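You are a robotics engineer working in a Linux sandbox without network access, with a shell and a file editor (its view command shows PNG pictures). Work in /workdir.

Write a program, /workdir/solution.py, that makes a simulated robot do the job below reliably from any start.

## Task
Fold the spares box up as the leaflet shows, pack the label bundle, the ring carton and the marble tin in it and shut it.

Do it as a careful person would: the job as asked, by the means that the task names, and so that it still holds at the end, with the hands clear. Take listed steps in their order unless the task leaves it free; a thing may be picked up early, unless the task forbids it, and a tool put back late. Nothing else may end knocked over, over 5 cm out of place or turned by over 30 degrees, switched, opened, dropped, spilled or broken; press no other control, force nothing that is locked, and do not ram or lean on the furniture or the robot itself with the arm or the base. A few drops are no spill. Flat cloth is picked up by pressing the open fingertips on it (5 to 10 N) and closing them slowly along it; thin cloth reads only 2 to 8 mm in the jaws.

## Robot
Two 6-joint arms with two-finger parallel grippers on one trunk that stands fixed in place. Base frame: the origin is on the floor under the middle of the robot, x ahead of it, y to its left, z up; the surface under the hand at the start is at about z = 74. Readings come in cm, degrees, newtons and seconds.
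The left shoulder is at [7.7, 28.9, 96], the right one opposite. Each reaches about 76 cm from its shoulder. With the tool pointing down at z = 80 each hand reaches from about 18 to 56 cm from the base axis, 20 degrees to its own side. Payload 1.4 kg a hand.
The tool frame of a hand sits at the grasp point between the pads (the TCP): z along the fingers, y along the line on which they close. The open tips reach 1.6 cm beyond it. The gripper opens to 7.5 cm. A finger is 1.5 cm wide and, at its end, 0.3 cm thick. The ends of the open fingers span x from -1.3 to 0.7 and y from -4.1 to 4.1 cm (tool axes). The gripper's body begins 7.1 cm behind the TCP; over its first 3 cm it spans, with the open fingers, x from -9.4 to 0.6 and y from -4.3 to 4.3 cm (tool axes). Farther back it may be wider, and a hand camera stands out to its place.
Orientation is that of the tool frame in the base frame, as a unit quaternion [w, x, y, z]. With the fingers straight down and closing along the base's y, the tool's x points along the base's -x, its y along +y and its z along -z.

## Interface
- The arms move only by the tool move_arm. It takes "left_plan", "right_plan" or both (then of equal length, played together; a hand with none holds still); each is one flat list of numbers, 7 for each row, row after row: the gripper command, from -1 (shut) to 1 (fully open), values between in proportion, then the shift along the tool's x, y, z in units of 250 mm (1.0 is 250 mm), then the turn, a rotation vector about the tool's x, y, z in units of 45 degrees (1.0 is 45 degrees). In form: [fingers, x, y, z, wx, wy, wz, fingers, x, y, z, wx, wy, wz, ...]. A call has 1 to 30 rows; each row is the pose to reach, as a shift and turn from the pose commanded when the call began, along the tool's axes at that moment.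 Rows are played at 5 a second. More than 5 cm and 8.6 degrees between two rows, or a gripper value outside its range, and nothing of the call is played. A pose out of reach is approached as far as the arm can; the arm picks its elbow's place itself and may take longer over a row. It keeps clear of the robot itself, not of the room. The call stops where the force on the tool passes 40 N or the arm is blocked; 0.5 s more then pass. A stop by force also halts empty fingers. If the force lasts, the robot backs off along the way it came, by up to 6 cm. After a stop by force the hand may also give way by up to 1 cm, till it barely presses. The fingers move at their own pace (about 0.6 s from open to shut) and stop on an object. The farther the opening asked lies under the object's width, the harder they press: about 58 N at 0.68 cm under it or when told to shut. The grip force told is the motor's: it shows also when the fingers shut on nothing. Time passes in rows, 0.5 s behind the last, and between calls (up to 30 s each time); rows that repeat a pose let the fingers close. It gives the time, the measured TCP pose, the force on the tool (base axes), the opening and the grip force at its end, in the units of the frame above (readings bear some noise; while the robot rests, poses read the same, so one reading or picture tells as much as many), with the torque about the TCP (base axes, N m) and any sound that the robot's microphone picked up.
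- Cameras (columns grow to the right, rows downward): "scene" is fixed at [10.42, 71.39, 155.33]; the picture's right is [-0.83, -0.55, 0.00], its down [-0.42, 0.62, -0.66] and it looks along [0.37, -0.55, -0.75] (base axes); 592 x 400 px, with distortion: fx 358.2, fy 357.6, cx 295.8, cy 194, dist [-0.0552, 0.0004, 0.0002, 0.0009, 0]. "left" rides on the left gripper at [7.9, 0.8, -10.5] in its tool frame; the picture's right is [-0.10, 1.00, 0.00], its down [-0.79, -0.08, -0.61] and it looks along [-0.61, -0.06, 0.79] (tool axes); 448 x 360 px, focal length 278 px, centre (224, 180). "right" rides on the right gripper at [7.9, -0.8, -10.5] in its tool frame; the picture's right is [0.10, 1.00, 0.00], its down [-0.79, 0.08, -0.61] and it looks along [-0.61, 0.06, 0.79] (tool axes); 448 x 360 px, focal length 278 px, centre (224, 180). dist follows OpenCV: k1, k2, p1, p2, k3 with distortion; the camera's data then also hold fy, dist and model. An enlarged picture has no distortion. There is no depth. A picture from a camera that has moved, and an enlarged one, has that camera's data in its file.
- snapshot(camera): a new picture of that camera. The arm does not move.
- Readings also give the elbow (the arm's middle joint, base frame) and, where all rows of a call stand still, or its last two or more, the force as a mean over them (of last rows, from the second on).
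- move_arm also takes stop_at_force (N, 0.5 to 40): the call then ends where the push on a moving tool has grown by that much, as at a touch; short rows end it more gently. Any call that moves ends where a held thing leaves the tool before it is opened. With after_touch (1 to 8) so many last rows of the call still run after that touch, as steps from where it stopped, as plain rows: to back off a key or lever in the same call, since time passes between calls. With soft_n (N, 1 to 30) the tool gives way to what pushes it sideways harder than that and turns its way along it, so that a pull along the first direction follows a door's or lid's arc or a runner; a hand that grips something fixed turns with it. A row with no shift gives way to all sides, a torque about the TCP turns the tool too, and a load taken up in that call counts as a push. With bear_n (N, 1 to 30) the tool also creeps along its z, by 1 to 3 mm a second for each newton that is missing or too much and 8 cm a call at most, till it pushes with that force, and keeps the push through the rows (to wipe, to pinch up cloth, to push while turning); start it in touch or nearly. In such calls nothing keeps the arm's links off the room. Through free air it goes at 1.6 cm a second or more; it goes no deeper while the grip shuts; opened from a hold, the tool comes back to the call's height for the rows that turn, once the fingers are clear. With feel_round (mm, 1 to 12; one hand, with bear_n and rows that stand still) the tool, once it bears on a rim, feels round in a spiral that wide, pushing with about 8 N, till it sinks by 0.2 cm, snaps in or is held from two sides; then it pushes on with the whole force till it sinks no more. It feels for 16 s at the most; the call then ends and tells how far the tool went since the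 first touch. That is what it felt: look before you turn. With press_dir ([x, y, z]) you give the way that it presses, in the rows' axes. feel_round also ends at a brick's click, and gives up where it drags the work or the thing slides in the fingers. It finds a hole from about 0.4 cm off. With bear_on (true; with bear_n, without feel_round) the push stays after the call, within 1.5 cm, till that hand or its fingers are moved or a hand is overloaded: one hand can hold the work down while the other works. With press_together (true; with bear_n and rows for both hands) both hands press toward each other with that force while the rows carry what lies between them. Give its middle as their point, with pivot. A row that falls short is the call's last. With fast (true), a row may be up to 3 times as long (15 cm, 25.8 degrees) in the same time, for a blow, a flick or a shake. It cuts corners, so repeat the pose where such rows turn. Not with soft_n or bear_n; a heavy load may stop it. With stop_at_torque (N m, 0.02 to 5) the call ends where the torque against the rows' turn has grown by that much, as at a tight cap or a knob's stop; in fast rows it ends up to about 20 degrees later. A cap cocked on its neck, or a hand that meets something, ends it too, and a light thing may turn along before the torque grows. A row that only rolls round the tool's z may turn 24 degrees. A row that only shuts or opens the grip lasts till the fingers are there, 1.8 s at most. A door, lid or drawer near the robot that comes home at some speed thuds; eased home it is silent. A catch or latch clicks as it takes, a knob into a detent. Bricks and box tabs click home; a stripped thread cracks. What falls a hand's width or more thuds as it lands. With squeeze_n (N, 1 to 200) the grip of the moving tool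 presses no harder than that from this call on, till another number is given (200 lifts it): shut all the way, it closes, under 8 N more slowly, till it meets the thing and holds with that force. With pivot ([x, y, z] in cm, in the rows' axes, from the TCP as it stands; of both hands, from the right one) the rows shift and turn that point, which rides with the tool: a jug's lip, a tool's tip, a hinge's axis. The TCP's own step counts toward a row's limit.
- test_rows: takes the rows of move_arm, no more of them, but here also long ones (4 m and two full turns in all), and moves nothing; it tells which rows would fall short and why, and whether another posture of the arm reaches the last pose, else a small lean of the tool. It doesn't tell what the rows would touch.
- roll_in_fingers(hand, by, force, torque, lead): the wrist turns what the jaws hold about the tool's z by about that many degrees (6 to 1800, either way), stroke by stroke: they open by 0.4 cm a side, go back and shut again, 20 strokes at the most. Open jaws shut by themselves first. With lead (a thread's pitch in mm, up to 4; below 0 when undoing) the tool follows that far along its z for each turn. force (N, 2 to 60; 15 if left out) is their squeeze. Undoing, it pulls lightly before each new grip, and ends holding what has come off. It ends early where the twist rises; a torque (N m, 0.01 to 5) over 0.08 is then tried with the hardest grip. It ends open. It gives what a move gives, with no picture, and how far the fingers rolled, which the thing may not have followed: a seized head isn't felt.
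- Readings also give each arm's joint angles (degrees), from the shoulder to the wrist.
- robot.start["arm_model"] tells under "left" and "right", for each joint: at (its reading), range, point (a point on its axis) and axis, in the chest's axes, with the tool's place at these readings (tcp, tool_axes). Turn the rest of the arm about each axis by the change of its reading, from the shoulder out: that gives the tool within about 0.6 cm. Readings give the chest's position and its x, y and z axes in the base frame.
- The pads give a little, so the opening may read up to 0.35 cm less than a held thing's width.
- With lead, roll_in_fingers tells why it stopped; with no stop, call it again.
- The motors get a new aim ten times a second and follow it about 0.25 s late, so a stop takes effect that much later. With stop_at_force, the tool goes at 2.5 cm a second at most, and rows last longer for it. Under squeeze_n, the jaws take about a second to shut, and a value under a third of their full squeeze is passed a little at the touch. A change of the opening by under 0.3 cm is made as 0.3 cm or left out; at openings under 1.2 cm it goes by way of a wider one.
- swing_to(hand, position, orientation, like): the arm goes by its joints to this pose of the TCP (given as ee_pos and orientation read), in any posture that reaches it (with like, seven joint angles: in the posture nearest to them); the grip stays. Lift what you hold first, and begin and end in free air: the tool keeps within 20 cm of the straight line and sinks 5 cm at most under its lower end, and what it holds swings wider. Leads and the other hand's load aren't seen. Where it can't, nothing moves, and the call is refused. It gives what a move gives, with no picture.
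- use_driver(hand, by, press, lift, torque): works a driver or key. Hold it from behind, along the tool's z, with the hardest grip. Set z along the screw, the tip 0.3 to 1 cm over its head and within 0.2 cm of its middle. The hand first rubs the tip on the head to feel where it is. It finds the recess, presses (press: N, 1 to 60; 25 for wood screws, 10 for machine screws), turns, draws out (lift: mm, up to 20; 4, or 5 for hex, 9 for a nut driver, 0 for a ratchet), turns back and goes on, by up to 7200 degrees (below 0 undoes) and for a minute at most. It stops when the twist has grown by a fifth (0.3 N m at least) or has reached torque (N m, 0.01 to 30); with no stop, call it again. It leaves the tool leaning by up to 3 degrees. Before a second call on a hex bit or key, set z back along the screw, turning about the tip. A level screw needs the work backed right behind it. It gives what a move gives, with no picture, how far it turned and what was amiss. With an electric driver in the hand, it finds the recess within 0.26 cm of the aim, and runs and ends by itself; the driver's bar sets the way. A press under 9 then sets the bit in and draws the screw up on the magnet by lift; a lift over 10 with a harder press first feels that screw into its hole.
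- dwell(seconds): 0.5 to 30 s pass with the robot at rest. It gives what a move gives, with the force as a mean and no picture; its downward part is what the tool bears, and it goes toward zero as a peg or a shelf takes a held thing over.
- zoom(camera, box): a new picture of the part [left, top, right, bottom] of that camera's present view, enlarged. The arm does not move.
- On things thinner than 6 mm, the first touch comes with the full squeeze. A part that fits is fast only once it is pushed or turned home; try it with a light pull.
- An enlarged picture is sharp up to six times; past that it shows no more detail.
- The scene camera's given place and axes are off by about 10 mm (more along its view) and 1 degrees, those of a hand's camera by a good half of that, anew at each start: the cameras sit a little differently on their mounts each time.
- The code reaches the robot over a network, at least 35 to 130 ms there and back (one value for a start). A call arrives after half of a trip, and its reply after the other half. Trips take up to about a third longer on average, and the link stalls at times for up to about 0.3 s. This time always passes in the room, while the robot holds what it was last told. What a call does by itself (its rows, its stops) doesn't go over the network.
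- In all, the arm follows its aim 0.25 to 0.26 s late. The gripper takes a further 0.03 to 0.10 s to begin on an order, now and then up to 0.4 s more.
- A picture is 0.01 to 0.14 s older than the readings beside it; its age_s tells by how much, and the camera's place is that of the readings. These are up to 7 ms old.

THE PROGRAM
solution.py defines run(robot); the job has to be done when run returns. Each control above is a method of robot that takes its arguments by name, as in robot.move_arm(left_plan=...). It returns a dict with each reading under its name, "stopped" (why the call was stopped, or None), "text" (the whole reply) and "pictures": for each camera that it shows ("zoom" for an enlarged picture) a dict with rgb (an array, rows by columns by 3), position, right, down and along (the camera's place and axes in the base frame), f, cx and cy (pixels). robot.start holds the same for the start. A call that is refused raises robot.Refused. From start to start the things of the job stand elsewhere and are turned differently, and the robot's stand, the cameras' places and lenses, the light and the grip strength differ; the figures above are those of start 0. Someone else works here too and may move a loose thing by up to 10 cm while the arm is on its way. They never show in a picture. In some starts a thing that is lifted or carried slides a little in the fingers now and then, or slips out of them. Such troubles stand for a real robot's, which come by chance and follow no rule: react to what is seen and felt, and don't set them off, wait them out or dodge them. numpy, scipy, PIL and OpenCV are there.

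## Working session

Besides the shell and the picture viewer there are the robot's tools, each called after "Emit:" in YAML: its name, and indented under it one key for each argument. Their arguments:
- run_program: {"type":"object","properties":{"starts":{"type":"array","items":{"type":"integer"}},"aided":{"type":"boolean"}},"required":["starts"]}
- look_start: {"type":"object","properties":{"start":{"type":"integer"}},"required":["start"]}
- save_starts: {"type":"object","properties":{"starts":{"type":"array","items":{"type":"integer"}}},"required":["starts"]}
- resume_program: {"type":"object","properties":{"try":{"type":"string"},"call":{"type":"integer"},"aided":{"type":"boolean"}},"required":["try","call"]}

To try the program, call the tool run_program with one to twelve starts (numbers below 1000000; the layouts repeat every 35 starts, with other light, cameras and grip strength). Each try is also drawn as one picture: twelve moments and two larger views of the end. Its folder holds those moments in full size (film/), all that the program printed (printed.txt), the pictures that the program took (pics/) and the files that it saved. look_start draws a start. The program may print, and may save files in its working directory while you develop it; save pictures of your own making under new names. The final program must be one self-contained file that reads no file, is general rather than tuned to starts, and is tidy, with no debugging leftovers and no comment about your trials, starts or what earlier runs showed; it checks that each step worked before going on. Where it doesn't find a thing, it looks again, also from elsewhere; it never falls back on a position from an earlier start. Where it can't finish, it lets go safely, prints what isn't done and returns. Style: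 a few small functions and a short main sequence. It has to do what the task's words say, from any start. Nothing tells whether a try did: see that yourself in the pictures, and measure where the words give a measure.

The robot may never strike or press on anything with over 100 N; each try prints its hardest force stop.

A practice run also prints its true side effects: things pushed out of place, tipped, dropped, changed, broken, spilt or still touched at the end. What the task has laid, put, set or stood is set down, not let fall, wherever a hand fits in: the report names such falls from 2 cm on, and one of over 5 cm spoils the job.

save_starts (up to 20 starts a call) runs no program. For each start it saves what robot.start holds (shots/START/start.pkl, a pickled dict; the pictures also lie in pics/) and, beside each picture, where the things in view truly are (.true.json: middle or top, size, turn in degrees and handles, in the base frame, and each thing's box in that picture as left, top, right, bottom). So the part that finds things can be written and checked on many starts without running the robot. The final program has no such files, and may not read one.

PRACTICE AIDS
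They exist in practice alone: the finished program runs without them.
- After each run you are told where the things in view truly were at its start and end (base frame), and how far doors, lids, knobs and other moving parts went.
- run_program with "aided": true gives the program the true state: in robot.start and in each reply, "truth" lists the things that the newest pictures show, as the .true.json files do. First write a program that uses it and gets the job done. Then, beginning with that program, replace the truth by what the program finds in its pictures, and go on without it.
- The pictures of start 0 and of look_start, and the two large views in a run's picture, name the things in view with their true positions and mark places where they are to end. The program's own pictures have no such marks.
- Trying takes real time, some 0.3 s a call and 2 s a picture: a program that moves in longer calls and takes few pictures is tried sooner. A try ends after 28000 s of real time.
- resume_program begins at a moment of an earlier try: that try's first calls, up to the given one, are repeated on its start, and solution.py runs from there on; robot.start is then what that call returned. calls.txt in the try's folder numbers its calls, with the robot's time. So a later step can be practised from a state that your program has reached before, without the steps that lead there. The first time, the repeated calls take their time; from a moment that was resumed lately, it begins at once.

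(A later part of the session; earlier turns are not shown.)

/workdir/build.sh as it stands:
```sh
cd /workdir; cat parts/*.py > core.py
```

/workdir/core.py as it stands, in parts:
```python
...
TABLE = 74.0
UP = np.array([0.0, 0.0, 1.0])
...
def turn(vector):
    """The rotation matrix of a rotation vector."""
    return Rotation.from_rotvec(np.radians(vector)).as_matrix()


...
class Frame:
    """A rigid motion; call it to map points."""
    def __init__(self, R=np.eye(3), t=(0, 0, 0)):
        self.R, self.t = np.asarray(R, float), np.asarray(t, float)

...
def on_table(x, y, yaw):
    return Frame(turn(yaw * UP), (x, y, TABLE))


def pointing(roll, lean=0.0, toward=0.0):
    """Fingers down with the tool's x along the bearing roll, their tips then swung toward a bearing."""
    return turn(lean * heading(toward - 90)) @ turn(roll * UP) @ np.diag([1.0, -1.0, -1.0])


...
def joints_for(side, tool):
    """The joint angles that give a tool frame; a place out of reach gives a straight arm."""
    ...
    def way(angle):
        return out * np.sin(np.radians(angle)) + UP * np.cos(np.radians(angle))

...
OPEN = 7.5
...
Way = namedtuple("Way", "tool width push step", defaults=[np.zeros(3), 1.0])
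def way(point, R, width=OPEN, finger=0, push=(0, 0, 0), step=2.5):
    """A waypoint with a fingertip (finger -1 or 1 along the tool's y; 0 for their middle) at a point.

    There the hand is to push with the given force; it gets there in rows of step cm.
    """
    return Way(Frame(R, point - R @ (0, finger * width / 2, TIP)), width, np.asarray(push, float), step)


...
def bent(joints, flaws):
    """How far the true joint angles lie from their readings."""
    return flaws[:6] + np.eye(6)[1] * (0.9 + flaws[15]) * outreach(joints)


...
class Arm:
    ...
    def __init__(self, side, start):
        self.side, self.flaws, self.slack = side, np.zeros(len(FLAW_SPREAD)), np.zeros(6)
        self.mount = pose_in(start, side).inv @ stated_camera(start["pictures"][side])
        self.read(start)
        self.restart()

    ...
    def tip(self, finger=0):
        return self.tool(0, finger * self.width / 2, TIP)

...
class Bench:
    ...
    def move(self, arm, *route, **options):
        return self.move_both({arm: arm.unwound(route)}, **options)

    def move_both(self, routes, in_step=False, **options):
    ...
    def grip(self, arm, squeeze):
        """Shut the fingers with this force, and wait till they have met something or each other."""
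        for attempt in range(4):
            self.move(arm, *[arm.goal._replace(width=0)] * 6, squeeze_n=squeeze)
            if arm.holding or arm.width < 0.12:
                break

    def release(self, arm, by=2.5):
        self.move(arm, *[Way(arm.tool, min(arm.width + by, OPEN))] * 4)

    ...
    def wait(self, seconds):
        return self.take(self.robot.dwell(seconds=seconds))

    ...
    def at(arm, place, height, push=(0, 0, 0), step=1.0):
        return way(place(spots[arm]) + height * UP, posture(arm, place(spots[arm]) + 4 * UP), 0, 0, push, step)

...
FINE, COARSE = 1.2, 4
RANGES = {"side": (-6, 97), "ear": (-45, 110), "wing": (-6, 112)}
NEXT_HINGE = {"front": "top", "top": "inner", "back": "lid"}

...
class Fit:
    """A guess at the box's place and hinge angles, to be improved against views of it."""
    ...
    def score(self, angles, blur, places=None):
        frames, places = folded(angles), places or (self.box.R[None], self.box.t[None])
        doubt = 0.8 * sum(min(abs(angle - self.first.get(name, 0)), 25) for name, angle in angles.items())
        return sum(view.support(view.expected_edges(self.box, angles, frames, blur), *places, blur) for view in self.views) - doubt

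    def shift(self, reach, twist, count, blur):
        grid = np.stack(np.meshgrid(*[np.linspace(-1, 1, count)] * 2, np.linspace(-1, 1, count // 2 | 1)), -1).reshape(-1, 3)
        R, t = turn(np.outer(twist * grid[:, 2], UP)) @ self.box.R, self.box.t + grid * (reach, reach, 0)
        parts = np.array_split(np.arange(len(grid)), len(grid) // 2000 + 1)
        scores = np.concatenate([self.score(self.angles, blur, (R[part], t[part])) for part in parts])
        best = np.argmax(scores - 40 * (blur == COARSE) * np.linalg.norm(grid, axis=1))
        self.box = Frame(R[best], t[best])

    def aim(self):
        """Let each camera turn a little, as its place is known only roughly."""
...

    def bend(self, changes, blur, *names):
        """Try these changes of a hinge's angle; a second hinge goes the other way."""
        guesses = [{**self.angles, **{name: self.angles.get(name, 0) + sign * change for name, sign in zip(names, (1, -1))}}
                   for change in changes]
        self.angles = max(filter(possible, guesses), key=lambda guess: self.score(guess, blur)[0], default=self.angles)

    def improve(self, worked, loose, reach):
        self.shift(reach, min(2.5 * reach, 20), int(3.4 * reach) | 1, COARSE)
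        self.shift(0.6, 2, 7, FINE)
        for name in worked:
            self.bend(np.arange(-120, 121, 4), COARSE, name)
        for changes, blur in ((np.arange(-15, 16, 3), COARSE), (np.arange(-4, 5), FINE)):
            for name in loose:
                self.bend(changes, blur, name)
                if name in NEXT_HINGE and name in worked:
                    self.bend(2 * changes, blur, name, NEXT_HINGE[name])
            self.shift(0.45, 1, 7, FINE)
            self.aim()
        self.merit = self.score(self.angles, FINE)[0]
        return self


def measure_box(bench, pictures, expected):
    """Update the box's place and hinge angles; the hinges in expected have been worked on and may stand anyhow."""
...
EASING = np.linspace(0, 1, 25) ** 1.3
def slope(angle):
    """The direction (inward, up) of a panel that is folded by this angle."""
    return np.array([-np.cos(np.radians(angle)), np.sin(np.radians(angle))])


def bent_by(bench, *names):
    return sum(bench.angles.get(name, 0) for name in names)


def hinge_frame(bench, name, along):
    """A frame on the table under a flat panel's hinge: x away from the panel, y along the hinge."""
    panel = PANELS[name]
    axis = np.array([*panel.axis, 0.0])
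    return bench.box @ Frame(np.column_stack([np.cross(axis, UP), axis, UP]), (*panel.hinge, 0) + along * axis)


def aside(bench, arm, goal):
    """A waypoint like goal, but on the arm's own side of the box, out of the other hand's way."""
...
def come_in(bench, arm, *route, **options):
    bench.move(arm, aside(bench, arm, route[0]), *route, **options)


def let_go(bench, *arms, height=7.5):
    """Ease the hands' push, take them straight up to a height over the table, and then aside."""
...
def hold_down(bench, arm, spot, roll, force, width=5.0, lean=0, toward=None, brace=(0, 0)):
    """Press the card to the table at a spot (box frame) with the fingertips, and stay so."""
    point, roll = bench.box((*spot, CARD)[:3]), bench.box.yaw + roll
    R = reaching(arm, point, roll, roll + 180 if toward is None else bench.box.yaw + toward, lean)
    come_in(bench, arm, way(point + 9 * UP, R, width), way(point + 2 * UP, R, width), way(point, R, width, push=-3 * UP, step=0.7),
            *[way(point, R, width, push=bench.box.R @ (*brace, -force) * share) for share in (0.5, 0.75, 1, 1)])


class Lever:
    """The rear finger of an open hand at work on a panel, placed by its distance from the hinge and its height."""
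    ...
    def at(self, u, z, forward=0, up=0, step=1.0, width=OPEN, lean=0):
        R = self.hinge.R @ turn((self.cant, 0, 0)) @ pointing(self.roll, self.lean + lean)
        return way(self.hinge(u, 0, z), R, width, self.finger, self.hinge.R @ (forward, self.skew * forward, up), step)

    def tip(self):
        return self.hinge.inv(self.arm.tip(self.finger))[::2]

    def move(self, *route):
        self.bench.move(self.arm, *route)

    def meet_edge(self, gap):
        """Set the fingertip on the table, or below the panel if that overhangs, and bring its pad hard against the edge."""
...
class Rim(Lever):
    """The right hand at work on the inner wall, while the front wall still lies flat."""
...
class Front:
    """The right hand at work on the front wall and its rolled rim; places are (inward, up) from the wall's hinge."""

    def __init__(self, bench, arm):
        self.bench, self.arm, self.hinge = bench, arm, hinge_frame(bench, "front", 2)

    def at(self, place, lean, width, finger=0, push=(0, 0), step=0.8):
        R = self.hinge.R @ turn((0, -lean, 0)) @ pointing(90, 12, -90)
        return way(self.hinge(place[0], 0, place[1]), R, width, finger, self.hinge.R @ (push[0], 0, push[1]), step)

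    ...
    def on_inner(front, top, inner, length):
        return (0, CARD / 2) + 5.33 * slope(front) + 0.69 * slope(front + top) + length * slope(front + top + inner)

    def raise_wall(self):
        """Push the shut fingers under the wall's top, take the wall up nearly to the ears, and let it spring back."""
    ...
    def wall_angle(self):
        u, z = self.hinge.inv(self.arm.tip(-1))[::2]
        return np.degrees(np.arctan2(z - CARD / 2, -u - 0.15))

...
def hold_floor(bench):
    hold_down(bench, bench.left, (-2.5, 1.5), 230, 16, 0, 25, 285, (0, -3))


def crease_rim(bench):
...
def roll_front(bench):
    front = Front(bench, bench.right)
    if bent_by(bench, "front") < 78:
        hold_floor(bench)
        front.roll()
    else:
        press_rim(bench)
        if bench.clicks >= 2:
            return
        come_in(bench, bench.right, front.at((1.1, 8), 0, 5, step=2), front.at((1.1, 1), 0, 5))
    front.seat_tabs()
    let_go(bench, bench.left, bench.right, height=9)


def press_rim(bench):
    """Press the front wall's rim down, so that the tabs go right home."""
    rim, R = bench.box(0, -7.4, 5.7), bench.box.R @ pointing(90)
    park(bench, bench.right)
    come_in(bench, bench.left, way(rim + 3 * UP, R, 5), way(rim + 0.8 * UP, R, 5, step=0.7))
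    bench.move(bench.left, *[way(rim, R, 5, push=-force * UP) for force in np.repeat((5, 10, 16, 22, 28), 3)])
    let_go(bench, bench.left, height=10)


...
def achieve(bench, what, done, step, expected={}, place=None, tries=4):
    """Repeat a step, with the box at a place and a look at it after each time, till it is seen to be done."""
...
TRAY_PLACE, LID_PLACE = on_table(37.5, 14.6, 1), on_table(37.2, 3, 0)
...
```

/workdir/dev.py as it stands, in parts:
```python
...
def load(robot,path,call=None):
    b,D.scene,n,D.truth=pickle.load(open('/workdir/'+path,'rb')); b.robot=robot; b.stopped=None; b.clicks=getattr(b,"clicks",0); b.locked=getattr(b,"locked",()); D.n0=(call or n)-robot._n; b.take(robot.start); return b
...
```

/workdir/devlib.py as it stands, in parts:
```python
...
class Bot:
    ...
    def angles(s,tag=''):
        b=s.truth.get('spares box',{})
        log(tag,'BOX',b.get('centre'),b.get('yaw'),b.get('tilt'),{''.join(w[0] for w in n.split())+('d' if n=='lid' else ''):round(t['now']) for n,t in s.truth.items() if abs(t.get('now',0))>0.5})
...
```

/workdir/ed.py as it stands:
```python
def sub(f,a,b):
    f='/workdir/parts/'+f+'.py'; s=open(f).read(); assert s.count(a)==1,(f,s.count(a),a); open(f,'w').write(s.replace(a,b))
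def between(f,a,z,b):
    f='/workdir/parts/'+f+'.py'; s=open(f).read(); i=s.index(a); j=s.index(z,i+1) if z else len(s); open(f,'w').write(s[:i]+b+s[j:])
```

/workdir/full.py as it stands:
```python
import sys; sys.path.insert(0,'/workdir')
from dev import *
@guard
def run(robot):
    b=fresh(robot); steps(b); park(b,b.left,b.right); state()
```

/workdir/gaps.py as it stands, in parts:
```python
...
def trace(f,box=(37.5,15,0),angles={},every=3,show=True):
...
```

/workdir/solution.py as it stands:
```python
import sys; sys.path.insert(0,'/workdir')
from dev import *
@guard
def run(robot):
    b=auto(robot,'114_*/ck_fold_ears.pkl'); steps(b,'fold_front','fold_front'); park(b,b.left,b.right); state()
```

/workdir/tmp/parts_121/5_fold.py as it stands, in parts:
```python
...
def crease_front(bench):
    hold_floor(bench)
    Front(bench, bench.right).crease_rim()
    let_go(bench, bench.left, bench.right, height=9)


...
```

```bash
cd /workdir; cat ed.py; cat t34.py; cp -r parts tmp/parts_124; cat > e5.py <<'X'
from ed import *
between('5_fold','def let_go(','def hold_down(','''def let_go(bench, *arms, height=7.5):
    """Ease the hands' push, take them straight up to a height over the table, and then aside; one that holds the box down goes last."""
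    routes = {}
    for arm in arms:
        if arm.goal.width < min(arm.width - 0.1, 1):
            bench.release(arm)
        here, goal = arm.tool, arm.goal
        above = Way(Frame(t=max(0, TABLE + height - arm.tip()[2]) * UP) @ here, goal.width, np.zeros(3), 1.5)
        route = [*[Way(here, goal.width, goal.push * share, 1) for share in (0.6, 0.3, 0)], above, aside(bench, arm, above)]
        routes[arm] = [goal] * 4 + route if goal.push[2] < -9 and len(arms) > 1 else route
    count = max(map(len, routes.values()))
    bench.move_both({arm: (route + route[-1:] * 4)[:count] for arm, route in routes.items()}, in_step=True)


''')
between('5_fold','class Rim(Lever):','class Front:','''def arch_rim(bench):
    """Lift the flat inner wall's edge into an arch till the first crease, at the arch's crown, gives."""
    def lifting(rise, extra=0):
        return lever.at(u + rise ** 2 / 22, z + rise, lever.grip + extra, np.interp(rise, (0, 0.4, 2.3, 3.3), (-1.5, 0.7, 0.1, -0.6)))

    lever = Lever(bench, bench.right, "front", 2, 11.2, 90, 3.4, 13)
    come_in(bench, bench.right, lever.at(-11, 7.5, step=2.5))
    lever.meet_edge(1.1)
    u, z = lever.tip()
    lever.move(*map(lifting, 4.2 * EASING), lifting(4.2), lifting(4.2))
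    if lever.tip()[0] < u + 1.7:
        lever.move(*[lifting(4.5, 2)] * 5)
    u, z = lever.tip()
    lever.move(lever.at(u - 0.5, z), lever.at(u - 2, 7.5, step=1.5))


''')
between('5_fold','    def raise_wall(self):','    def wall_angle(','''    def pinch_rim(self, front, total):
        """Stand the inner wall up from these angles with the outer finger, till it lies along the pad, and shut the fingers on it."""
        def lifting(total, force=0, back=0, width=OPEN, step=0.6):
            u, z = self.on_inner(front, total - front, 0, 5.2) - np.interp(total, (29, 66), (2.0, 3.3)) * slope(66)
            return self.at((u - back, max(z, 0.6)), 24, width, -1, (force, 0), step)

        total = min(total, 66)
        start = lifting(total, 0, 2.2, step=1.5)
        self.move(start._replace(tool=Frame(t=7 * UP) @ start.tool, step=2.5), start)
        self.move(*[lifting(angle, 4 + 0.1 * (66 - angle)) for angle in (*np.linspace(total, 66, 5), 66)])
        self.move(*[lifting(66, 3, 0, width) for width in (5, 2.5, 0)])
        self.bench.grip(self.arm, 200)

    def crease_walls(self):
        """With the pinched inner wall, fold the wall's top past square and then the wall up, and let both spring back."""
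        def holding(front, top, push=(0, 0), width=0):
            return self.at(self.on_inner(front, top, 0, 1.9), 90 - front - top, width, 0, push)

        self.move(*[holding(0, top, (4, -5)) for top in (70, 85, 100, 108, 108, 108)])
        self.bench.wait(1)
        self.move(*[holding(front, 108 - front, 4.5 * slope(front + 90)) for front in (10, 25, 40, 55, 64, 64, 64)])
        self.move(holding(50, 50, 2 * slope(140)), holding(35, 57), *[holding(35, 57, width=OPEN)] * 4)

''')
between('5_fold','def crease_rim(bench):','def roll_front(','''def crease_front(bench):
    front, total = Front(bench, bench.right), bent_by(bench, "front", "top", "inner")
    hold_floor(bench)
    if total < 14:
        arch_rim(bench)
    else:
        come_in(bench, bench.right, front.at((-9, 12), 24, OPEN, step=2.5))
    front.pinch_rim(bent_by(bench, "front"), max(total, 25))
    front.crease_walls()
    let_go(bench, bench.left, bench.right, height=11)


''')
between('8_job','''    achieve(bench, "crease the front wall's rim"''','    rolled = dict','''    achieve(bench, "crease the front wall", lambda: bent_by(bench, "front") > 20 and bent_by(bench, "top", "inner") > 40,
            crease_front, dict(front=35, top=57), TRAY_PLACE, 6)
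''')
X
python3 e5.py; sh build.sh; cat gaps.py
```

```text
def sub(f,a,b):
    f='/workdir/parts/'+f+'.py'; s=open(f).read(); assert s.count(a)==1,(f,s.count(a),a); open(f,'w').write(s.replace(a,b))
def between(f,a,z,b):
    f='/workdir/parts/'+f+'.py'; s=open(f).read(); i=s.index(a); j=s.index(z,i+1) if z else len(s); open(f,'w').write(s[:i]+b+s[j:])
from gaps import *
T=(37.5,14.6,1)
trace(lambda b: fold_side(b,('side',-1),159),T)
trace(lambda b: fold_side(b,('side',-1),159),(36.5,16.5,-3))
def rim(b):
    hold_floor(b); r=Rim(b); r.move(r.at(-8,5,13.5,-2)); r.crease(); let_go(b,b.left,b.right,height=9)
for f in (crease_rim,rim,raise_front): trace(f,T)
trace(crease_rim,T,dict(top=25))
trace(roll_front,T,dict(front=42,top=57,inner=5))
trace(table_under_near_wing,(37.2,3,0))
"""per-call clearances (commanded poses, with feedforward) of a step: arm pairs / hand pairs"""
import sys,pickle,numpy as np
sys.path.insert(0,'/workdir')
import core,coll,mock,kin
from core import *
from scipy.spatial import cKDTree
def two(A,B):
    best={0:(15,'',''),1:(15,'','')}
    for k,a in A.items():
        t=cKDTree(a)
        for l,b in B.items():
            arm=int(k in coll.ARM or l in coll.ARM)
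            d=t.query(b[::2],distance_upper_bound=best[arm][0]+2.1)[0].min()-2*arm
            if d<best[arm][0]: best[arm]=(d,k,l)
    return best
def axes(P):
    L=[]
    for h in ('left','right'):
        p=chain(h,joints_for(h,Frame(P[h][1],P[h][0])))[2]; t=np.linspace(0,1,21)[:,None]
        L.append(np.vstack([p[i]+t*(p[i+1]-p[i]) for i in (1,2,3)]))
    D=np.linalg.norm(L[0][:,None]-L[1][None],axis=2); i,j=np.unravel_index(D.argmin(),D.shape)
    return D[i,j],'ufw'[i//21]+'ufw'[j//21]
def trace(f,box=(37.5,15,0),angles={},every=3,show=True):
    r=mock.Mock(17); b=Bench(r); b.box=on_table(*box); b.angles=dict(angles); out=[]; st={'on':False}
    def move_arm(left_plan=None,right_plan=None,**kw):
        pl={h:np.reshape(v,(-1,7)) for h,v in (('left',left_plan),('right',right_plan)) if v is not None}
        P0=dict(r.P); n=len(next(iter(pl.values()))); g={0:(15,'',''),1:(15,'','')}; lim=99; ax=(99,'')
        for i in range(n):
            for h,v in pl.items():
                p0,R0=P0[h]; r.P[h]=(p0+R0@v[i,1:4]*25,R0@turn(v[i,4:]*45)); r.w[h]=(v[i,0]+1)*3.75
            if st['on'] and (i%every==0 or i==n-1):
                x=two(*[coll.parts(h,*r.P[h],r.w[h]) for h in ('left','right')]); g={k:min(g[k],x[k]) for k in g}
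                ax=min(ax,axes(r.P)); lim=min(lim,*[leeway(h,Frame(r.P[h][1],r.P[h][0])) for h in pl])
        if st['on']:
            fr=sys._getframe(1)
            while fr.f_code.co_name in ('move','work','move_both','come_in','mb'): fr=fr.f_back
            out.append((fr.f_code.co_name[:7],g[1],g[0],lim,ax))
        return r.reply()
    r.move_arm=move_arm
    def take(reply):
        for a in (b.left,b.right):
            j=joints_for(a.side,a.goal.tool); a.joints=j-bent(j,a.flaws); a.width=a.goal.width; a.holding=True
        return reply
    b.take=take
    b.move_both({arm: arm.unwound([look_down(b, arm, y)]) for arm, y in {b.left: 33 if box[1] < 9 else 18, b.right: -14}.items()})
    st['on']=True
    try: f(b)
    except Stuck as e: print('Stuck',e)
    if show: print(' '.join(f"{n}:{a[0]:.1f}{a[1][:1]}{a[2][:1]}/{h[0]:.1f}/{x[0]:.1f}{x[1]}"+(f'!{l:.0f}' if l<3 else '') for n,a,h,l,x in out if a[0]<4 or h[0]<3 or l<3 or x[0]<15.5))
    return out
```

```bash
cd /workdir; cat > t36.py <<'X'
from gaps import *
T=(37.5,14.6,1)
for T in ((37.5,14.6,1),(36.3,13,-3),(38.7,17,5)):
    trace(crease_front,T); trace(crease_front,T,dict(front=35,top=25)); print()
X
python3 t36.py
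```

```text
crease_:3.8ww/3.4/17.5fw crease_:1.9ww/4.5/15.4fw
crease_:3.8ww/3.4/17.5fw crease_:1.9ww/4.5/15.4fw

crease_:3.5ww/3.3/17.5fw crease_:1.4ww/4.5/15.3fw crease_:3.9fw/6.4/17.2fw
crease_:3.5ww/3.3/17.5fw crease_:1.4ww/4.5/15.3fw crease_:3.9fw/6.4/17.2fw

crease_:2.4ww/4.3/16.3fw!1 crease_:3.5ww/5.2/17.2fw!1
crease_:2.4ww/4.3/16.3fw!1 crease_:3.5ww/5.2/17.2fw!1
```

```bash
cd /workdir; cat > t37.py <<'X'
import sys,pickle,glob,time; sys.path.insert(0,'/workdir')
import numpy as np
from core import *
def cases(pat):
    for f in sorted(glob.glob('/workdir/runs/'+pat+'/pics.pkl')):
        P=[p for p in pickle.load(open(f,'rb')) if 'true' in p and 'expected' in p]
        for a,b in zip(P[::2],P[1::2]): yield f[14:-9],a,b
if __name__=='__main__':
  for pat in ('121_*','122_*','123_*','124_*'):
    for f,a,b in cases(pat):
        if not ({'top','front'}&set(a['expected'])): continue
        tb,ta=a['true']; fb,fa=a['fit']
        e=[fa.get(k,0)-ta[k] for k in ('front','top','inner')]
        if max(map(abs,e))<14: continue
        F=Fit([a['pic'],b['pic']],fb,fa); F.aim(); s0=F.score(fa,FINE)[0],F.score(fa,COARSE)[0]
        g={**fa,**{k:ta[k] for k in ('front','top','inner')}}
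        F.first=g
        for k in ('front','top','inner'): F.angles=g; F.bend(np.arange(-4,5),FINE,k); g=F.angles
        print(f,a['n'],[round(ta[k]) for k in ('front','top','inner')],[round(fa.get(k,0)) for k in ('front','top','inner')],'fit %.0f %.0f'%s0,'true %.0f %.0f'%(F.score(g,FINE)[0],F.score(g,COARSE)[0]))
X
python3 t37.py
```

```text
121_start0 197 [1, 19, 4] [-3, 35, -3] fit 755 786 true 765 787
121_start0 210 [71, 21, 5] [50, 52, 4] fit 334 609 true 240 375
121_start0 232 [71, 58, 5] [62, 84, 92] fit 659 755 true 814 864
121_start0 242 [71, 50, 4] [62, 84, 88] fit 525 549 true 628 665
121_start0 252 [71, 54, 4] [61, 85, 92] fit 574 603 true 727 729
121_start0 262 [71, 55, 4] [63, 87, 92] fit 603 619 true 796 752
121_start0 272 [71, 57, 4] [63, 87, 92] fit 583 562 true 718 672
121_start2 246 [50, 29, 35] [50, 54, 4] fit 647 793 true 671 817
121_start6 239 [50, 41, 22] [50, 56, 6] fit 905 895 true 869 905
122_start17 188 [1, 51, 5] [16, 18, 15] fit 618 772 true 664 802
122_start17 203 [0, 51, 4] [16, 19, 15] fit 699 821 true 737 911
122_start17 211 [0, 51, 4] [16, 19, 15] fit 693 798 true 737 910
122_start17 219 [0, 51, 4] [16, 11, 23] fit 713 830 true 759 924
122_start17 227 [0, 51, 4] [9, 29, 14] fit 733 838 true 706 889
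123_start17 182 [2, 17, 38] [0, 58, -6] fit 697 833 true 739 819
123_start17 193 [44, 17, 38] [40, 58, -2] fit 744 801 true 711 794
124_start17 180 [20, 31, 2] [0, 60, 0] fit 558 653 true 620 849
124_start17 191 [39, 31, 2] [7, 90, -4] fit 640 666 true 700 753
```

```bash
cd /workdir; cat > e5.py <<'X'
from ed import *
sub('5_fold','''for front in (10, 25, 40, 55, 64, 64, 64)])''','''for front in (10, 25, 40, 52, 60, 60, 60)])''')
between('4z_survey','    def bend(self','    def improve(','''    def bend(self, blur, names, changes):
        """Try these changes of one hinge's angle, or pairs of changes of two."""
        guesses = [{**self.angles, **{name: self.angles.get(name, 0) + part for name, part in zip(names, np.ravel(change))}}
                   for change in changes]
        self.angles = max(filter(possible, guesses), key=lambda guess: self.score(guess, blur)[0], default=self.angles)

''')
between('4z_survey','''        for name in worked:
            self.bend(''','            self.shift(0.45','''        pairs = [pair for pair in HINGE_PAIRS if pair[0] in worked and pair[1] in worked]
        for pair in pairs:
            self.bend(COARSE, pair, np.mgrid[-98:99:7, -99:100:11].reshape(2, -1).T)
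        for name in worked:
            self.bend(COARSE, [name], np.arange(-120, 121, 4))
        for changes, blur in ((np.arange(-15, 16, 3), COARSE), (np.arange(-4, 5), FINE)):
            for name in loose:
                self.bend(blur, [name], changes)
            for pair in pairs:
                self.bend(blur, pair, np.outer(changes, (2, -2)))
''')
sub('4z_survey','''NEXT_HINGE = {"front": "top", "top": "inner", "back": "lid"}''','''HINGE_PAIRS = (("front", "top"), ("top", "inner"), ("back", "lid"))''')
X
python3 e5.py; sh build.sh; cat > t38.py <<'X'
from t37 import *
import core
class B: pass
import sys
for pat in sys.argv[1:]:
    prev=None
    for f,a,b in cases(pat):
        ex=a['expected']
        if ({'top','front'}&set(ex)):
            tb,ta=a['true']; fb,fa=a['fit']
            bb=B(); bb.box=a['box']; bb.angles=dict(a['angles']); bb.locked=a['locked']
            if prev and prev[0]==f: bb.angles={k:v for k,v in prev[1].items() if abs(v)>3}
            if 'inner' not in ex or ex['inner']<50: ex=dict(front=35,top=57)
            t=time.time(); F=measure_box(bb,[a['pic'],b['pic']],ex)
            K=('front','top','inner')
            print(f,a['n'],[round(ta[k]) for k in K],[round(bb.angles.get(k,0)) for k in K],'m%.0f %.0fs'%(F.merit,time.time()-t),'BAD' if abs(bb.angles.get('front',0)-ta['front'])>9 or abs(sum(bb.angles.get(k,0)-ta[k] for k in K))>12 else '')
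        prev=(f,a['true'][1])
X
(python3 t38.py '121_start[026]' > tmp/a.txt &  python3 t38.py '12[234]_*' > tmp/b.txt; wait); cat tmp/a.txt tmp/b.txt
```

```text
121_start0 197 [1, 19, 4] [11, 0, 0] m830 5s BAD
121_start0 210 [71, 21, 5] [71, 18, 4] m452 5s 
121_start0 232 [71, 58, 5] [70, 62, 5] m897 7s 
121_start0 242 [71, 50, 4] [70, 54, 5] m675 7s 
121_start0 252 [71, 54, 4] [72, 50, 7] m799 7s 
121_start0 262 [71, 55, 4] [70, 60, 4] m795 7s 
121_start0 272 [71, 57, 4] [70, 56, 9] m752 7s 
121_start2 233 [0, 28, 6] [10, 12, 0] m585 4s BAD
121_start2 246 [50, 29, 35] [50, 47, 9] m560 5s 
121_start2 272 [52, 31, 69] [50, 31, 69] m635 7s 
121_start2 294 [52, 31, 71] [51, 34, 66] m652 7s 
121_start2 316 [52, 31, 72] [52, 33, 69] m621 7s 
121_start2 338 [52, 32, 72] [52, 32, 72] m679 6s 
121_start2 364 [52, 31, 72] [51, 34, 70] m612 6s 
121_start6 226 [0, 32, 5] [2, 33, 0] m883 4s 
121_start6 239 [50, 41, 22] [49, 57, 8] m901 5s 
121_start6 261 [90, 73, 106] [92, 82, 94] m734 7s 
121_start6 268 [90, 90, 89] [91, 84, 94] m712 6s 
122_start17 180 [0, 37, 2] [16, -1, 0] m525 5s BAD
122_start17 188 [1, 51, 5] [4, 49, 0] m651 5s 
122_start17 203 [0, 51, 4] [0, 50, 5] m779 5s 
122_start17 211 [0, 51, 4] [0, 51, 4] m731 5s 
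122_start17 219 [0, 51, 4] [-4, 55, 4] m752 5s 
122_start17 227 [0, 51, 4] [1, 50, 4] m712 5s 
123_start17 182 [2, 17, 38] [7, 44, 0] m673 5s 
123_start17 193 [44, 17, 38] [42, 22, 37] m697 5s 
123_start17 216 [52, 31, 70] [44, 55, 43] m554 7s 
123_start17 239 [52, 32, 71] [53, 31, 72] m641 7s 
124_start17 180 [20, 31, 2] [35, 6, 0] m597 5s BAD
124_start17 191 [39, 31, 2] [34, 39, 0] m781 4s 
124_start17 202 [43, 31, 2] [42, 19, 0] m732 4s BAD
```

Emit:
resume_program:
  try: "114_start17"
  call: 163
  aided: true

```text
start 17: the program ran to its end; ended at 526 s after 62 calls; force stops 0; side effects: none; picture: runs/125_start17/film.png
truly, at the start (base frame, cm): spares box middle [37.7, 15.2, 74.1], turned -9.0 degrees; label bundle middle [38.2, -11.5, 74.9], turned -142.0 degrees; spares box inside top [37.8, 15.3, 74.3], turned -9.0 degrees; ring carton middle [27.7, -28.0, 75.0], turned -120.0 degrees; marble tin middle [27.5, -10.7, 75.0], turned -42.0 degrees; spares box back wall middle [39.4, 25.6, 74.1], turned to 0.0 degrees (shut 90.0, open 0.0); spares box left side middle [25.1, 17.2, 74.1], turned to 0.0 degrees (shut 90.0, open 0.0); spares box front wall middle [36.1, 4.7, 74.1], turned to -0.0 degrees (shut 90.0, open 0.0); spares box left back ear middle [26.7, 27.5, 74.1], turned to 0.0 degrees (shut 90.0, open 0.0); spares box wall top middle [35.6, 1.8, 74.1], turned to -0.0 degrees (shut 90.0, open 0.0); spares box right side middle [50.4, 13.2, 74.1], turned to 0.0 degrees (shut 90.0, open 0.0); spares box left front ear middle [23.4, 6.8, 74.1], turned to -0.0 degrees (shut 90.0, open 0.0); spares box inner wall middle [35.1, -1.1, 74.1], turned to 0.0 degrees (shut 90.0, open 0.0); spares box right back ear middle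 [52.0, 23.6, 74.1], turned to 0.0 degrees (shut 90.0, open 0.0); spares box right front ear middle [48.7, 2.8, 74.1], turned to -0.0 degrees (shut 90.0, open 0.0); spares box lid middle [40.9, 35.6, 74.1], turned to 0.0 degrees (shut 90.0, open 0.0)
truly, at the end (base frame, cm): spares box middle [38.2, 15.2, 74.2], turned 2.0 degrees; label bundle middle [38.2, -11.5, 74.9], turned -142.0 degrees; spares box inside top [38.2, 15.3, 74.3], turned 2.0 degrees; ring carton middle [27.7, -28.0, 75.0], turned -120.0 degrees; marble tin middle [27.5, -10.7, 75.0], turned -42.0 degrees; spindle gear middle [38.9, -38.5, 77.5], turned -90.0 degrees; spares box left lid wing middle [25.8, 35.8, 74.2], turned to 0.1 degrees (shut 90.0, open 0.0); spares box lid middle [37.6, 35.8, 74.1], turned to 0.0 degrees (shut 90.0, open 0.0); spares box lid flap middle [37.3, 45.4, 74.2], turned to 0.0 degrees (shut 90.0, open 0.0); big gear middle [29.4, -46.5, 77.0], turned -90.0 degrees; filling nozzle middle [33.4, 53.0, 76.5], turned -90.0 degrees; spares box left back ear middle [30.7, 22.5, 76.8], turned to 89.6 degrees (shut 90.0, open 0.0); spindle gear middle [47.4, -38.5, 77.5], turned -90.0 degrees; filling nozzle middle [40.9, 53.0, 76.5], turned -90.0 degrees; spares box back wall middle [37.9, 25.7, 74.2], turned to -0.0 degrees (shut 90.0, open 0.0); idler gear middle [40.4, -47.5, 75.4], turned -90.0 degrees
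truly, parts that move: spares box back wall turns from 90 (shut) to 0 (open) degrees: 0 at the start, 0 to 0 on the way, -0 at the end; spares box left side turns from 90 (shut) to 0 (open) degrees: 0 at the start, 0 to 90.8 on the way, 89.3 at the end; spares box front wall turns from 90 (shut) to 0 (open) degrees: -0 at the start, -0 to 92.2 on the way, 89.5 at the end; spares box left back ear turns from 90 (shut) to 0 (open) degrees: 0 at the start, 0 to 89.6 on the way, 89.6 at the end; spares box wall top turns from 90 (shut) to 0 (open) degrees: -0 at the start, -0 to 98 on the way, 90.9 at the end; spares box right side turns from 90 (shut) to 0 (open) degrees: 0 at the start, 0 to 91.5 on the way, 89.3 at the end; spares box left front ear turns from 90 (shut) to 0 (open) degrees: -0 at the start, -0 to 107.4 on the way, 89.6 at the end; spares box inner wall turns from 90 (shut) to 0 (open) degrees: 0 at the start, -0.1 to 110.2 on the way, 88.3 at the end
```

```bash
cd /workdir; cat runs/125_*/log.txt | cut -c1-150
```

```text
loaded 114_start17/ck_fold_ears.pkl 2.31
165 come_in l -3.4,1.7,0.2 e-0.9,0.2,-0.1 F-1,7,22 w0.0 [38.1,15.4 2] 
166 come_in r -2.3,-15.3,7.6 e-0.3,-0.1,-0.4 F-4,-3,-1 w7.5 
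167 meet_edge r -2.4,-16.7,0.2 e-0.4,-0.2,-0.3 F-0,1,8 w7.5 
168 meet_edge r -2.4,-15.2,0.4 e-0.4,1.1,0.2 F-3,-7,3 w7.5 
169 meet_edge r -2.4,-14.9,0.3 e-0.4,0.3,0.4 F-3,-13,4 w7.5 
170 arch_rim r -2.0,-7.1,7.5 e0.0,7.0,2.9 F-1,-1,-0 w7.5 wt=30
171 arch_rim r -2.3,-8.9,8.2 e-0.3,-0.0,0.2 F4,3,1 w7.5 
172 pinch_rim r -2.4,-16.6,1.8 e-0.4,-0.1,-0.5 F0,0,1 w7.5 
173 pinch_rim r -1.9,-10.7,4.1 e0.1,0.1,0.1 F-3,-7,1 w7.5 [38.2,15.4 2] iw=6 wt=52 fw=8
174 pinch_rim r -1.9,-14.0,2.5 e0.1,0.2,-0.0 F2,1,0 w0.2 wt=54 fw=7
175 grip r -2.0,-14.1,2.5 e0.0,0.2,-0.0 F2,-0,-0 w0.2 
176 crease_wa r -1.9,-12.5,1.9 e0.1,-0.1,-0.7 F-2,-9,3 w0.2 iw=11 wt=98 fw=-0
wait 
178 crease_wa r -1.9,-11.7,4.0 e0.1,-1.9,-3.2 F-1,-7,3 w0.2 iw=4 wt=84 fw=25
179 crease_wa r -2.0,-12.2,5.6 e0.0,-0.0,-0.2 F2,4,-1 w7.5 [38.1,15.3 2] iw=2 wt=52
180 let_go l -2.8,13.6,11.1 e-0.1,0.0,0.1 F2,1,-1 w0.0 r -2.1,-16.8,11.0 e0.0,0.2,0.0 F3,3,1 w7.5 
183 survey m760 37.9,15.0,1.0 s-=82(+4) front=25(-4) e-+=90(+1) top=52(+8) s+=82(+1) e--=84(-0) e++=93(-0) e+-=87(-1)
185 come_in l -3.4,1.7,0.2 e-0.9,0.2,-0.1 F-2,5,23 w0.0 
186 come_in r -2.3,-11.1,1.6 e-0.3,-0.5,-0.4 F-2,-4,3 w7.5 
187 stand_wal r -2.2,-6.6,6.8 e-0.2,-0.3,-0.2 F1,-3,-1 w7.5 fw=76 lfe=87
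188 stand_wal r -2.3,-5.7,7.1 e-0.3,0.0,-0.2 F-0,-4,1 w7.5 wt=50 fw=91 lfe=99 rfe=98
189 stand_wal r -2.3,-6.1,6.8 e-0.3,0.1,-0.0 F-0,-5,3 w6.2 fw=92 lfe=104 rfe=107
190 roll r -2.2,-6.0,5.3 e-0.2,-0.0,0.2 F-2,-5,5 w5.3 [38.2,15.3 2] wt=64 iw=10 lfe=107 ls=82
191 roll r -2.1,-6.0,5.1 e-0.1,-0.1,0.6 F-2,-6,10 w5.0 wt=66 iw=15 ls=84 rfe=108 rs=84
192 roll r -2.2,-6.1,5.1 e-0.2,-0.1,-0.2 F4,0,1 w5.3 wt=72 iw=6 fw=90 lfe=103 rfe=105
193 roll r -2.2,-6.2,4.2 e-0.2,-0.2,0.3 F-2,-5,12 w4.7 [38.2,15.2 2] wt=81 iw=17 ls=89 rs=89
194 roll r -2.2,-6.4,3.6 e-0.2,-0.2,0.6 F-2,-5,12 w4.2 wt=89 iw=21 lfe=98 ls=91 rfe=100 rs=92
STUCK stopped in row 5 (right hand): the held thing left the tool; the commanded pose is now the measured one []
196 roll l -3.3,1.7,0.2 e-0.8,0.2,-0.1 F-4,7,20 w0.0 r -2.1,-6.9,1.9 e-0.1,-0.2,-0.3 F-2,-3,7 w3.1 iw=48 wt=98 lfe=90 rfe=90 rs=90
197 roll r -2.1,-7.3,1.8 e-0.1,0.1,0.1 F-3,-5,5 w2.1 iw=62 rfe=90
198 seat_tabs r -2.0,-6.9,0.2 e-0.0,-0.1,-0.0 F-3,-4,5 w2.9 fw=89 wt=97
199 seat_tabs r -1.9,-7.9,0.4 e0.1,-0.3,-0.2 F5,6,1 w0.8 fw=90 iw=110 wt=70 ls=88 rs=88
200 seat_tabs r -2.0,-7.9,0.3 e-0.0,-0.4,-0.3 F-3,-8,-0 w0.9 iw=108 wt=72
201 seat_tabs r -2.0,-8.0,0.3 e-0.0,-0.4,-0.3 F-3,-7,0 w0.9 
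202 seat_tabs r -2.3,-8.0,0.4 e-0.3,-0.1,-0.4 F3,4,-2 w7.5 iw=103 wt=76
203 seat_tabs r -2.0,-8.1,10.8 e0.0,-0.2,-0.2 F-1,0,-2 w7.5 
204 let_go l -3.2,13.9,9.2 e-0.3,0.4,-0.3 F2,1,-1 w0.0 r -2.1,-17.3,10.4 e0.0,-0.3,-0.5 F3,3,-0 w7.5 wt=77 iw=102
205 recover l -3.3,14.1,11.9 e-0.1,0.2,-0.1 F0,-1,-2 w0.0 r -2.3,-17.5,11.8 e-0.2,-0.2,-0.2 F0,1,-3 w7.5 
210 survey m625 38.1,14.7,1.0 front=90(-1) top=77(+3) inner=102(-10) e++=93(-10)
212 come_in l -0.1,-7.4,6.3 e-0.1,-0.0,-0.2 F-1,-0,0 w5.0 
SOUND heard: click, click
213 press_rim l -0.6,-7.2,4.9 e-0.6,0.2,-0.8 F-1,-0,30 w5.0 wt=90 iw=89 ls=89 rs=89
214 let_go l -0.2,14.2,9.8 e0.0,0.2,-0.2 F4,-0,-0 w5.0 
217 survey m712 38.1,14.5,1.0 front=90(-0) top=90(-10) inner=89(+6) e++=93(-14)
219 come_in l -0.2,-7.3,6.4 e-0.2,0.1,-0.1 F0,-1,1 w5.0 
220 press_rim l -0.7,-7.1,4.9 e-0.7,0.3,-0.8 F-2,1,28 w5.0 
221 let_go l -0.5,14.0,10.0 e-0.1,-0.1,0.0 F3,-1,-0 w5.0 
224 survey m626 38.2,14.5,1.0 e++=93(-11)
CK fold_front 224
 {'ls': 89, 'fw': 90, 'lbe': 90, 'wt': 91, 'rs': 89, 'lfe': 90, 'iw': 88, 'rbe': 93, 'rfe': 90}
```

```bash
cd /workdir; ls runs/125_start17; sed -n 174,182p runs/125_start17/calls.txt | cut -c1-400; python3 - <<'X'
import pickle,sys
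sys.path.insert(0,'/workdir')
from core import *
np.set_printoptions(precision=1,suppress=True)
b=pickle.load(open('runs/114_start17/ck_fold_ears.pkl','rb'))[0]
print(b.right.flaws, b.box.t)
f=Front(b,b.right)
for front in (0,25,40,60):
    w=f.at(f.on_inner(front,108-front,0,1.9),-18,0)
    j=joints_for('right',Frame(t=-b.right.flaws[12:15])@w.tool); j-=bent(j,b.right.flaws); print(front,j)
X
```

```text
calls.txt
ck_fold_front.pkl
film
film.png
log.txt
pics
pics.pkl
printed.txt
solution.py
174 381.8 s move_arm
175 383.7 s move_arm
176 388.7 s move_arm
177 390.2 s dwell
178 393.0 s move_arm
179 396.8 s move_arm
180 402.1 s move_arm
181 406.7 s move_arm
182 406.7 s snapshot
[-0.4  0.6  0.8 -1.4  0.6 -3.  -0.4 -0.   0.3 -0.1 -0.2  0.1 -0.6 -0.4
  0.3 -1. ] [38.2 14.9 74. ]
0 [ 51.2  65.   50.1  70.6 -21.4  50.9]
25 [ 51.6  65.   45.   75.9 -21.4  51.3]
40 [ 52.1  67.2  37.9  80.9 -21.3  51.9]
60 [ 53.1  78.4  12.9  95.1 -21.2  53. ]
```

```bash
cd /workdir; python3 - <<'X'
import pickle,sys
sys.path.insert(0,'/workdir')
from core import *
np.set_printoptions(precision=0,suppress=True)
b=pickle.load(open('runs/114_start17/ck_fold_ears.pkl','rb'))[0]
for box in ((38.2,14.9,1),(38.7,17,5),(36.3,13,-3)):
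  b.box=on_table(*box)
  for cant,along in ((12,2),(20,2),(20,3)):
    h=hinge_frame(b,'front',along); out=[]
    for front,top in ((0,108),(25,78),(40,60),(52,45),(55,50)):
        u,z=Front.on_inner(front,top,0,1.9)
        w=way(h(u,0,z),h.R@turn((0,front+top-90,0))@pointing(90,cant,-90),0)
        j=joints_for('right',Frame(t=-b.right.flaws[12:15])@w.tool); j-=bent(j,b.right.flaws); out.append('%.0f/%.0f'%(j[2],j[3]))
    print(box,cant,along,*out)
X
```

```text
(38.2, 14.9, 1) 12 2 50/71 57/67 59/65 61/63 39/80
(38.2, 14.9, 1) 20 2 64/60 69/56 71/55 72/53 55/67
(38.2, 14.9, 1) 20 3 66/59 72/55 73/54 75/52 58/66
(38.7, 17, 5) 12 2 32/79 43/73 45/71 47/69 13/92
(38.7, 17, 5) 20 2 53/63 60/59 61/58 63/56 43/72
(38.7, 17, 5) 20 3 57/62 63/58 64/56 66/55 47/70
(36.3, 13, -3) 12 2 65/65 71/62 73/60 74/58 57/73
(36.3, 13, -3) 20 2 75/57 80/53 81/52 82/50 68/64
(36.3, 13, -3) 20 3 77/56 82/53 83/52 84/50 70/63
```

```bash
cd /workdir; cat > e5.py <<'X'
from ed import *
sub('5_fold','''    def __init__(self, bench, arm):
        self.bench, self.arm, self.hinge = bench, arm, hinge_frame(bench, "front", 2)''','''    def __init__(self, bench, cant):
        self.bench, self.arm, self.cant, self.hinge = bench, bench.right, cant, hinge_frame(bench, "front", 2)''')
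sub('5_fold','pointing(90, 12, -90)','pointing(90, self.cant, -90)')
sub('5_fold','front, total = Front(bench, bench.right),','front, total = Front(bench, 20),')
sub('5_fold','front = Front(bench, bench.right)','front = Front(bench, 12)')
sub('5_fold','for top in (70, 85, 100, 108, 108, 108)])','for top in (70, 85, 100, 113, 113, 113)])')
between('5_fold','        self.move(*[holding(front, 108 - front','    def wall_angle','''        self.move(*[holding(front, 108 - front / 6 - front, 4.5 * slope(front + 90)) for front in (10, 25, 40, 54, 54, 54)])
        self.move(holding(42, 54, 2 * slope(132)), holding(30, 60), *[holding(30, 60, width=OPEN)] * 4)

''')
sub('8_job','dict(front=35, top=57)','dict(front=28, top=56)')
sub('8_job','bent_by(bench, "front") > 20 and','bent_by(bench, "front") > 14 and')
X
python3 e5.py; sh build.sh; python3 t36.py
```

```text
crease_:1.7ww/3.6/15.7fw crease_:2.5fw/4.1/16.9fw
crease_:1.7ww/3.6/15.7fw crease_:2.5fw/4.1/16.9fw

crease_:1.5fw/3.4/15.5fw crease_:2.1fw/4.0/16.8fw
crease_:1.5fw/3.4/15.5fw crease_:2.1fw/4.0/16.8fw

crease_:1.8ww/3.7/15.7fw crease_:2.7fw/4.1/16.8fw
crease_:1.8ww/3.7/15.7fw crease_:2.7fw/4.1/16.8fw
```

```bash
cd /workdir; cat > e5.py <<'X'
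from ed import *
sub('8_job','bent_by(bench, "front") > 14 and','bent_by(bench, "front") > 17 and')
sub('5_fold','''    bench.move(bench.left, *[way(rim, R, 5, push=-force * UP) for force in np.repeat((5, 10, 16, 22, 28), 3)])
''','''    for forces in ((5, 10, 16, 22), (25, 28), (31, 34)):
        if forces[0] < 28 or bench.clicks < 2:
            bench.move(bench.left, *[way(rim, R, 5, push=-force * UP) for force in np.repeat(forces, 3)])
''')
X
python3 e5.py; sh build.sh; cp full.py solution.py; python3 - <<'X'
from gaps import *
for f in (press_rim,): trace(f,(37.5,14.6,1))
X
```

```text
(no output)
```

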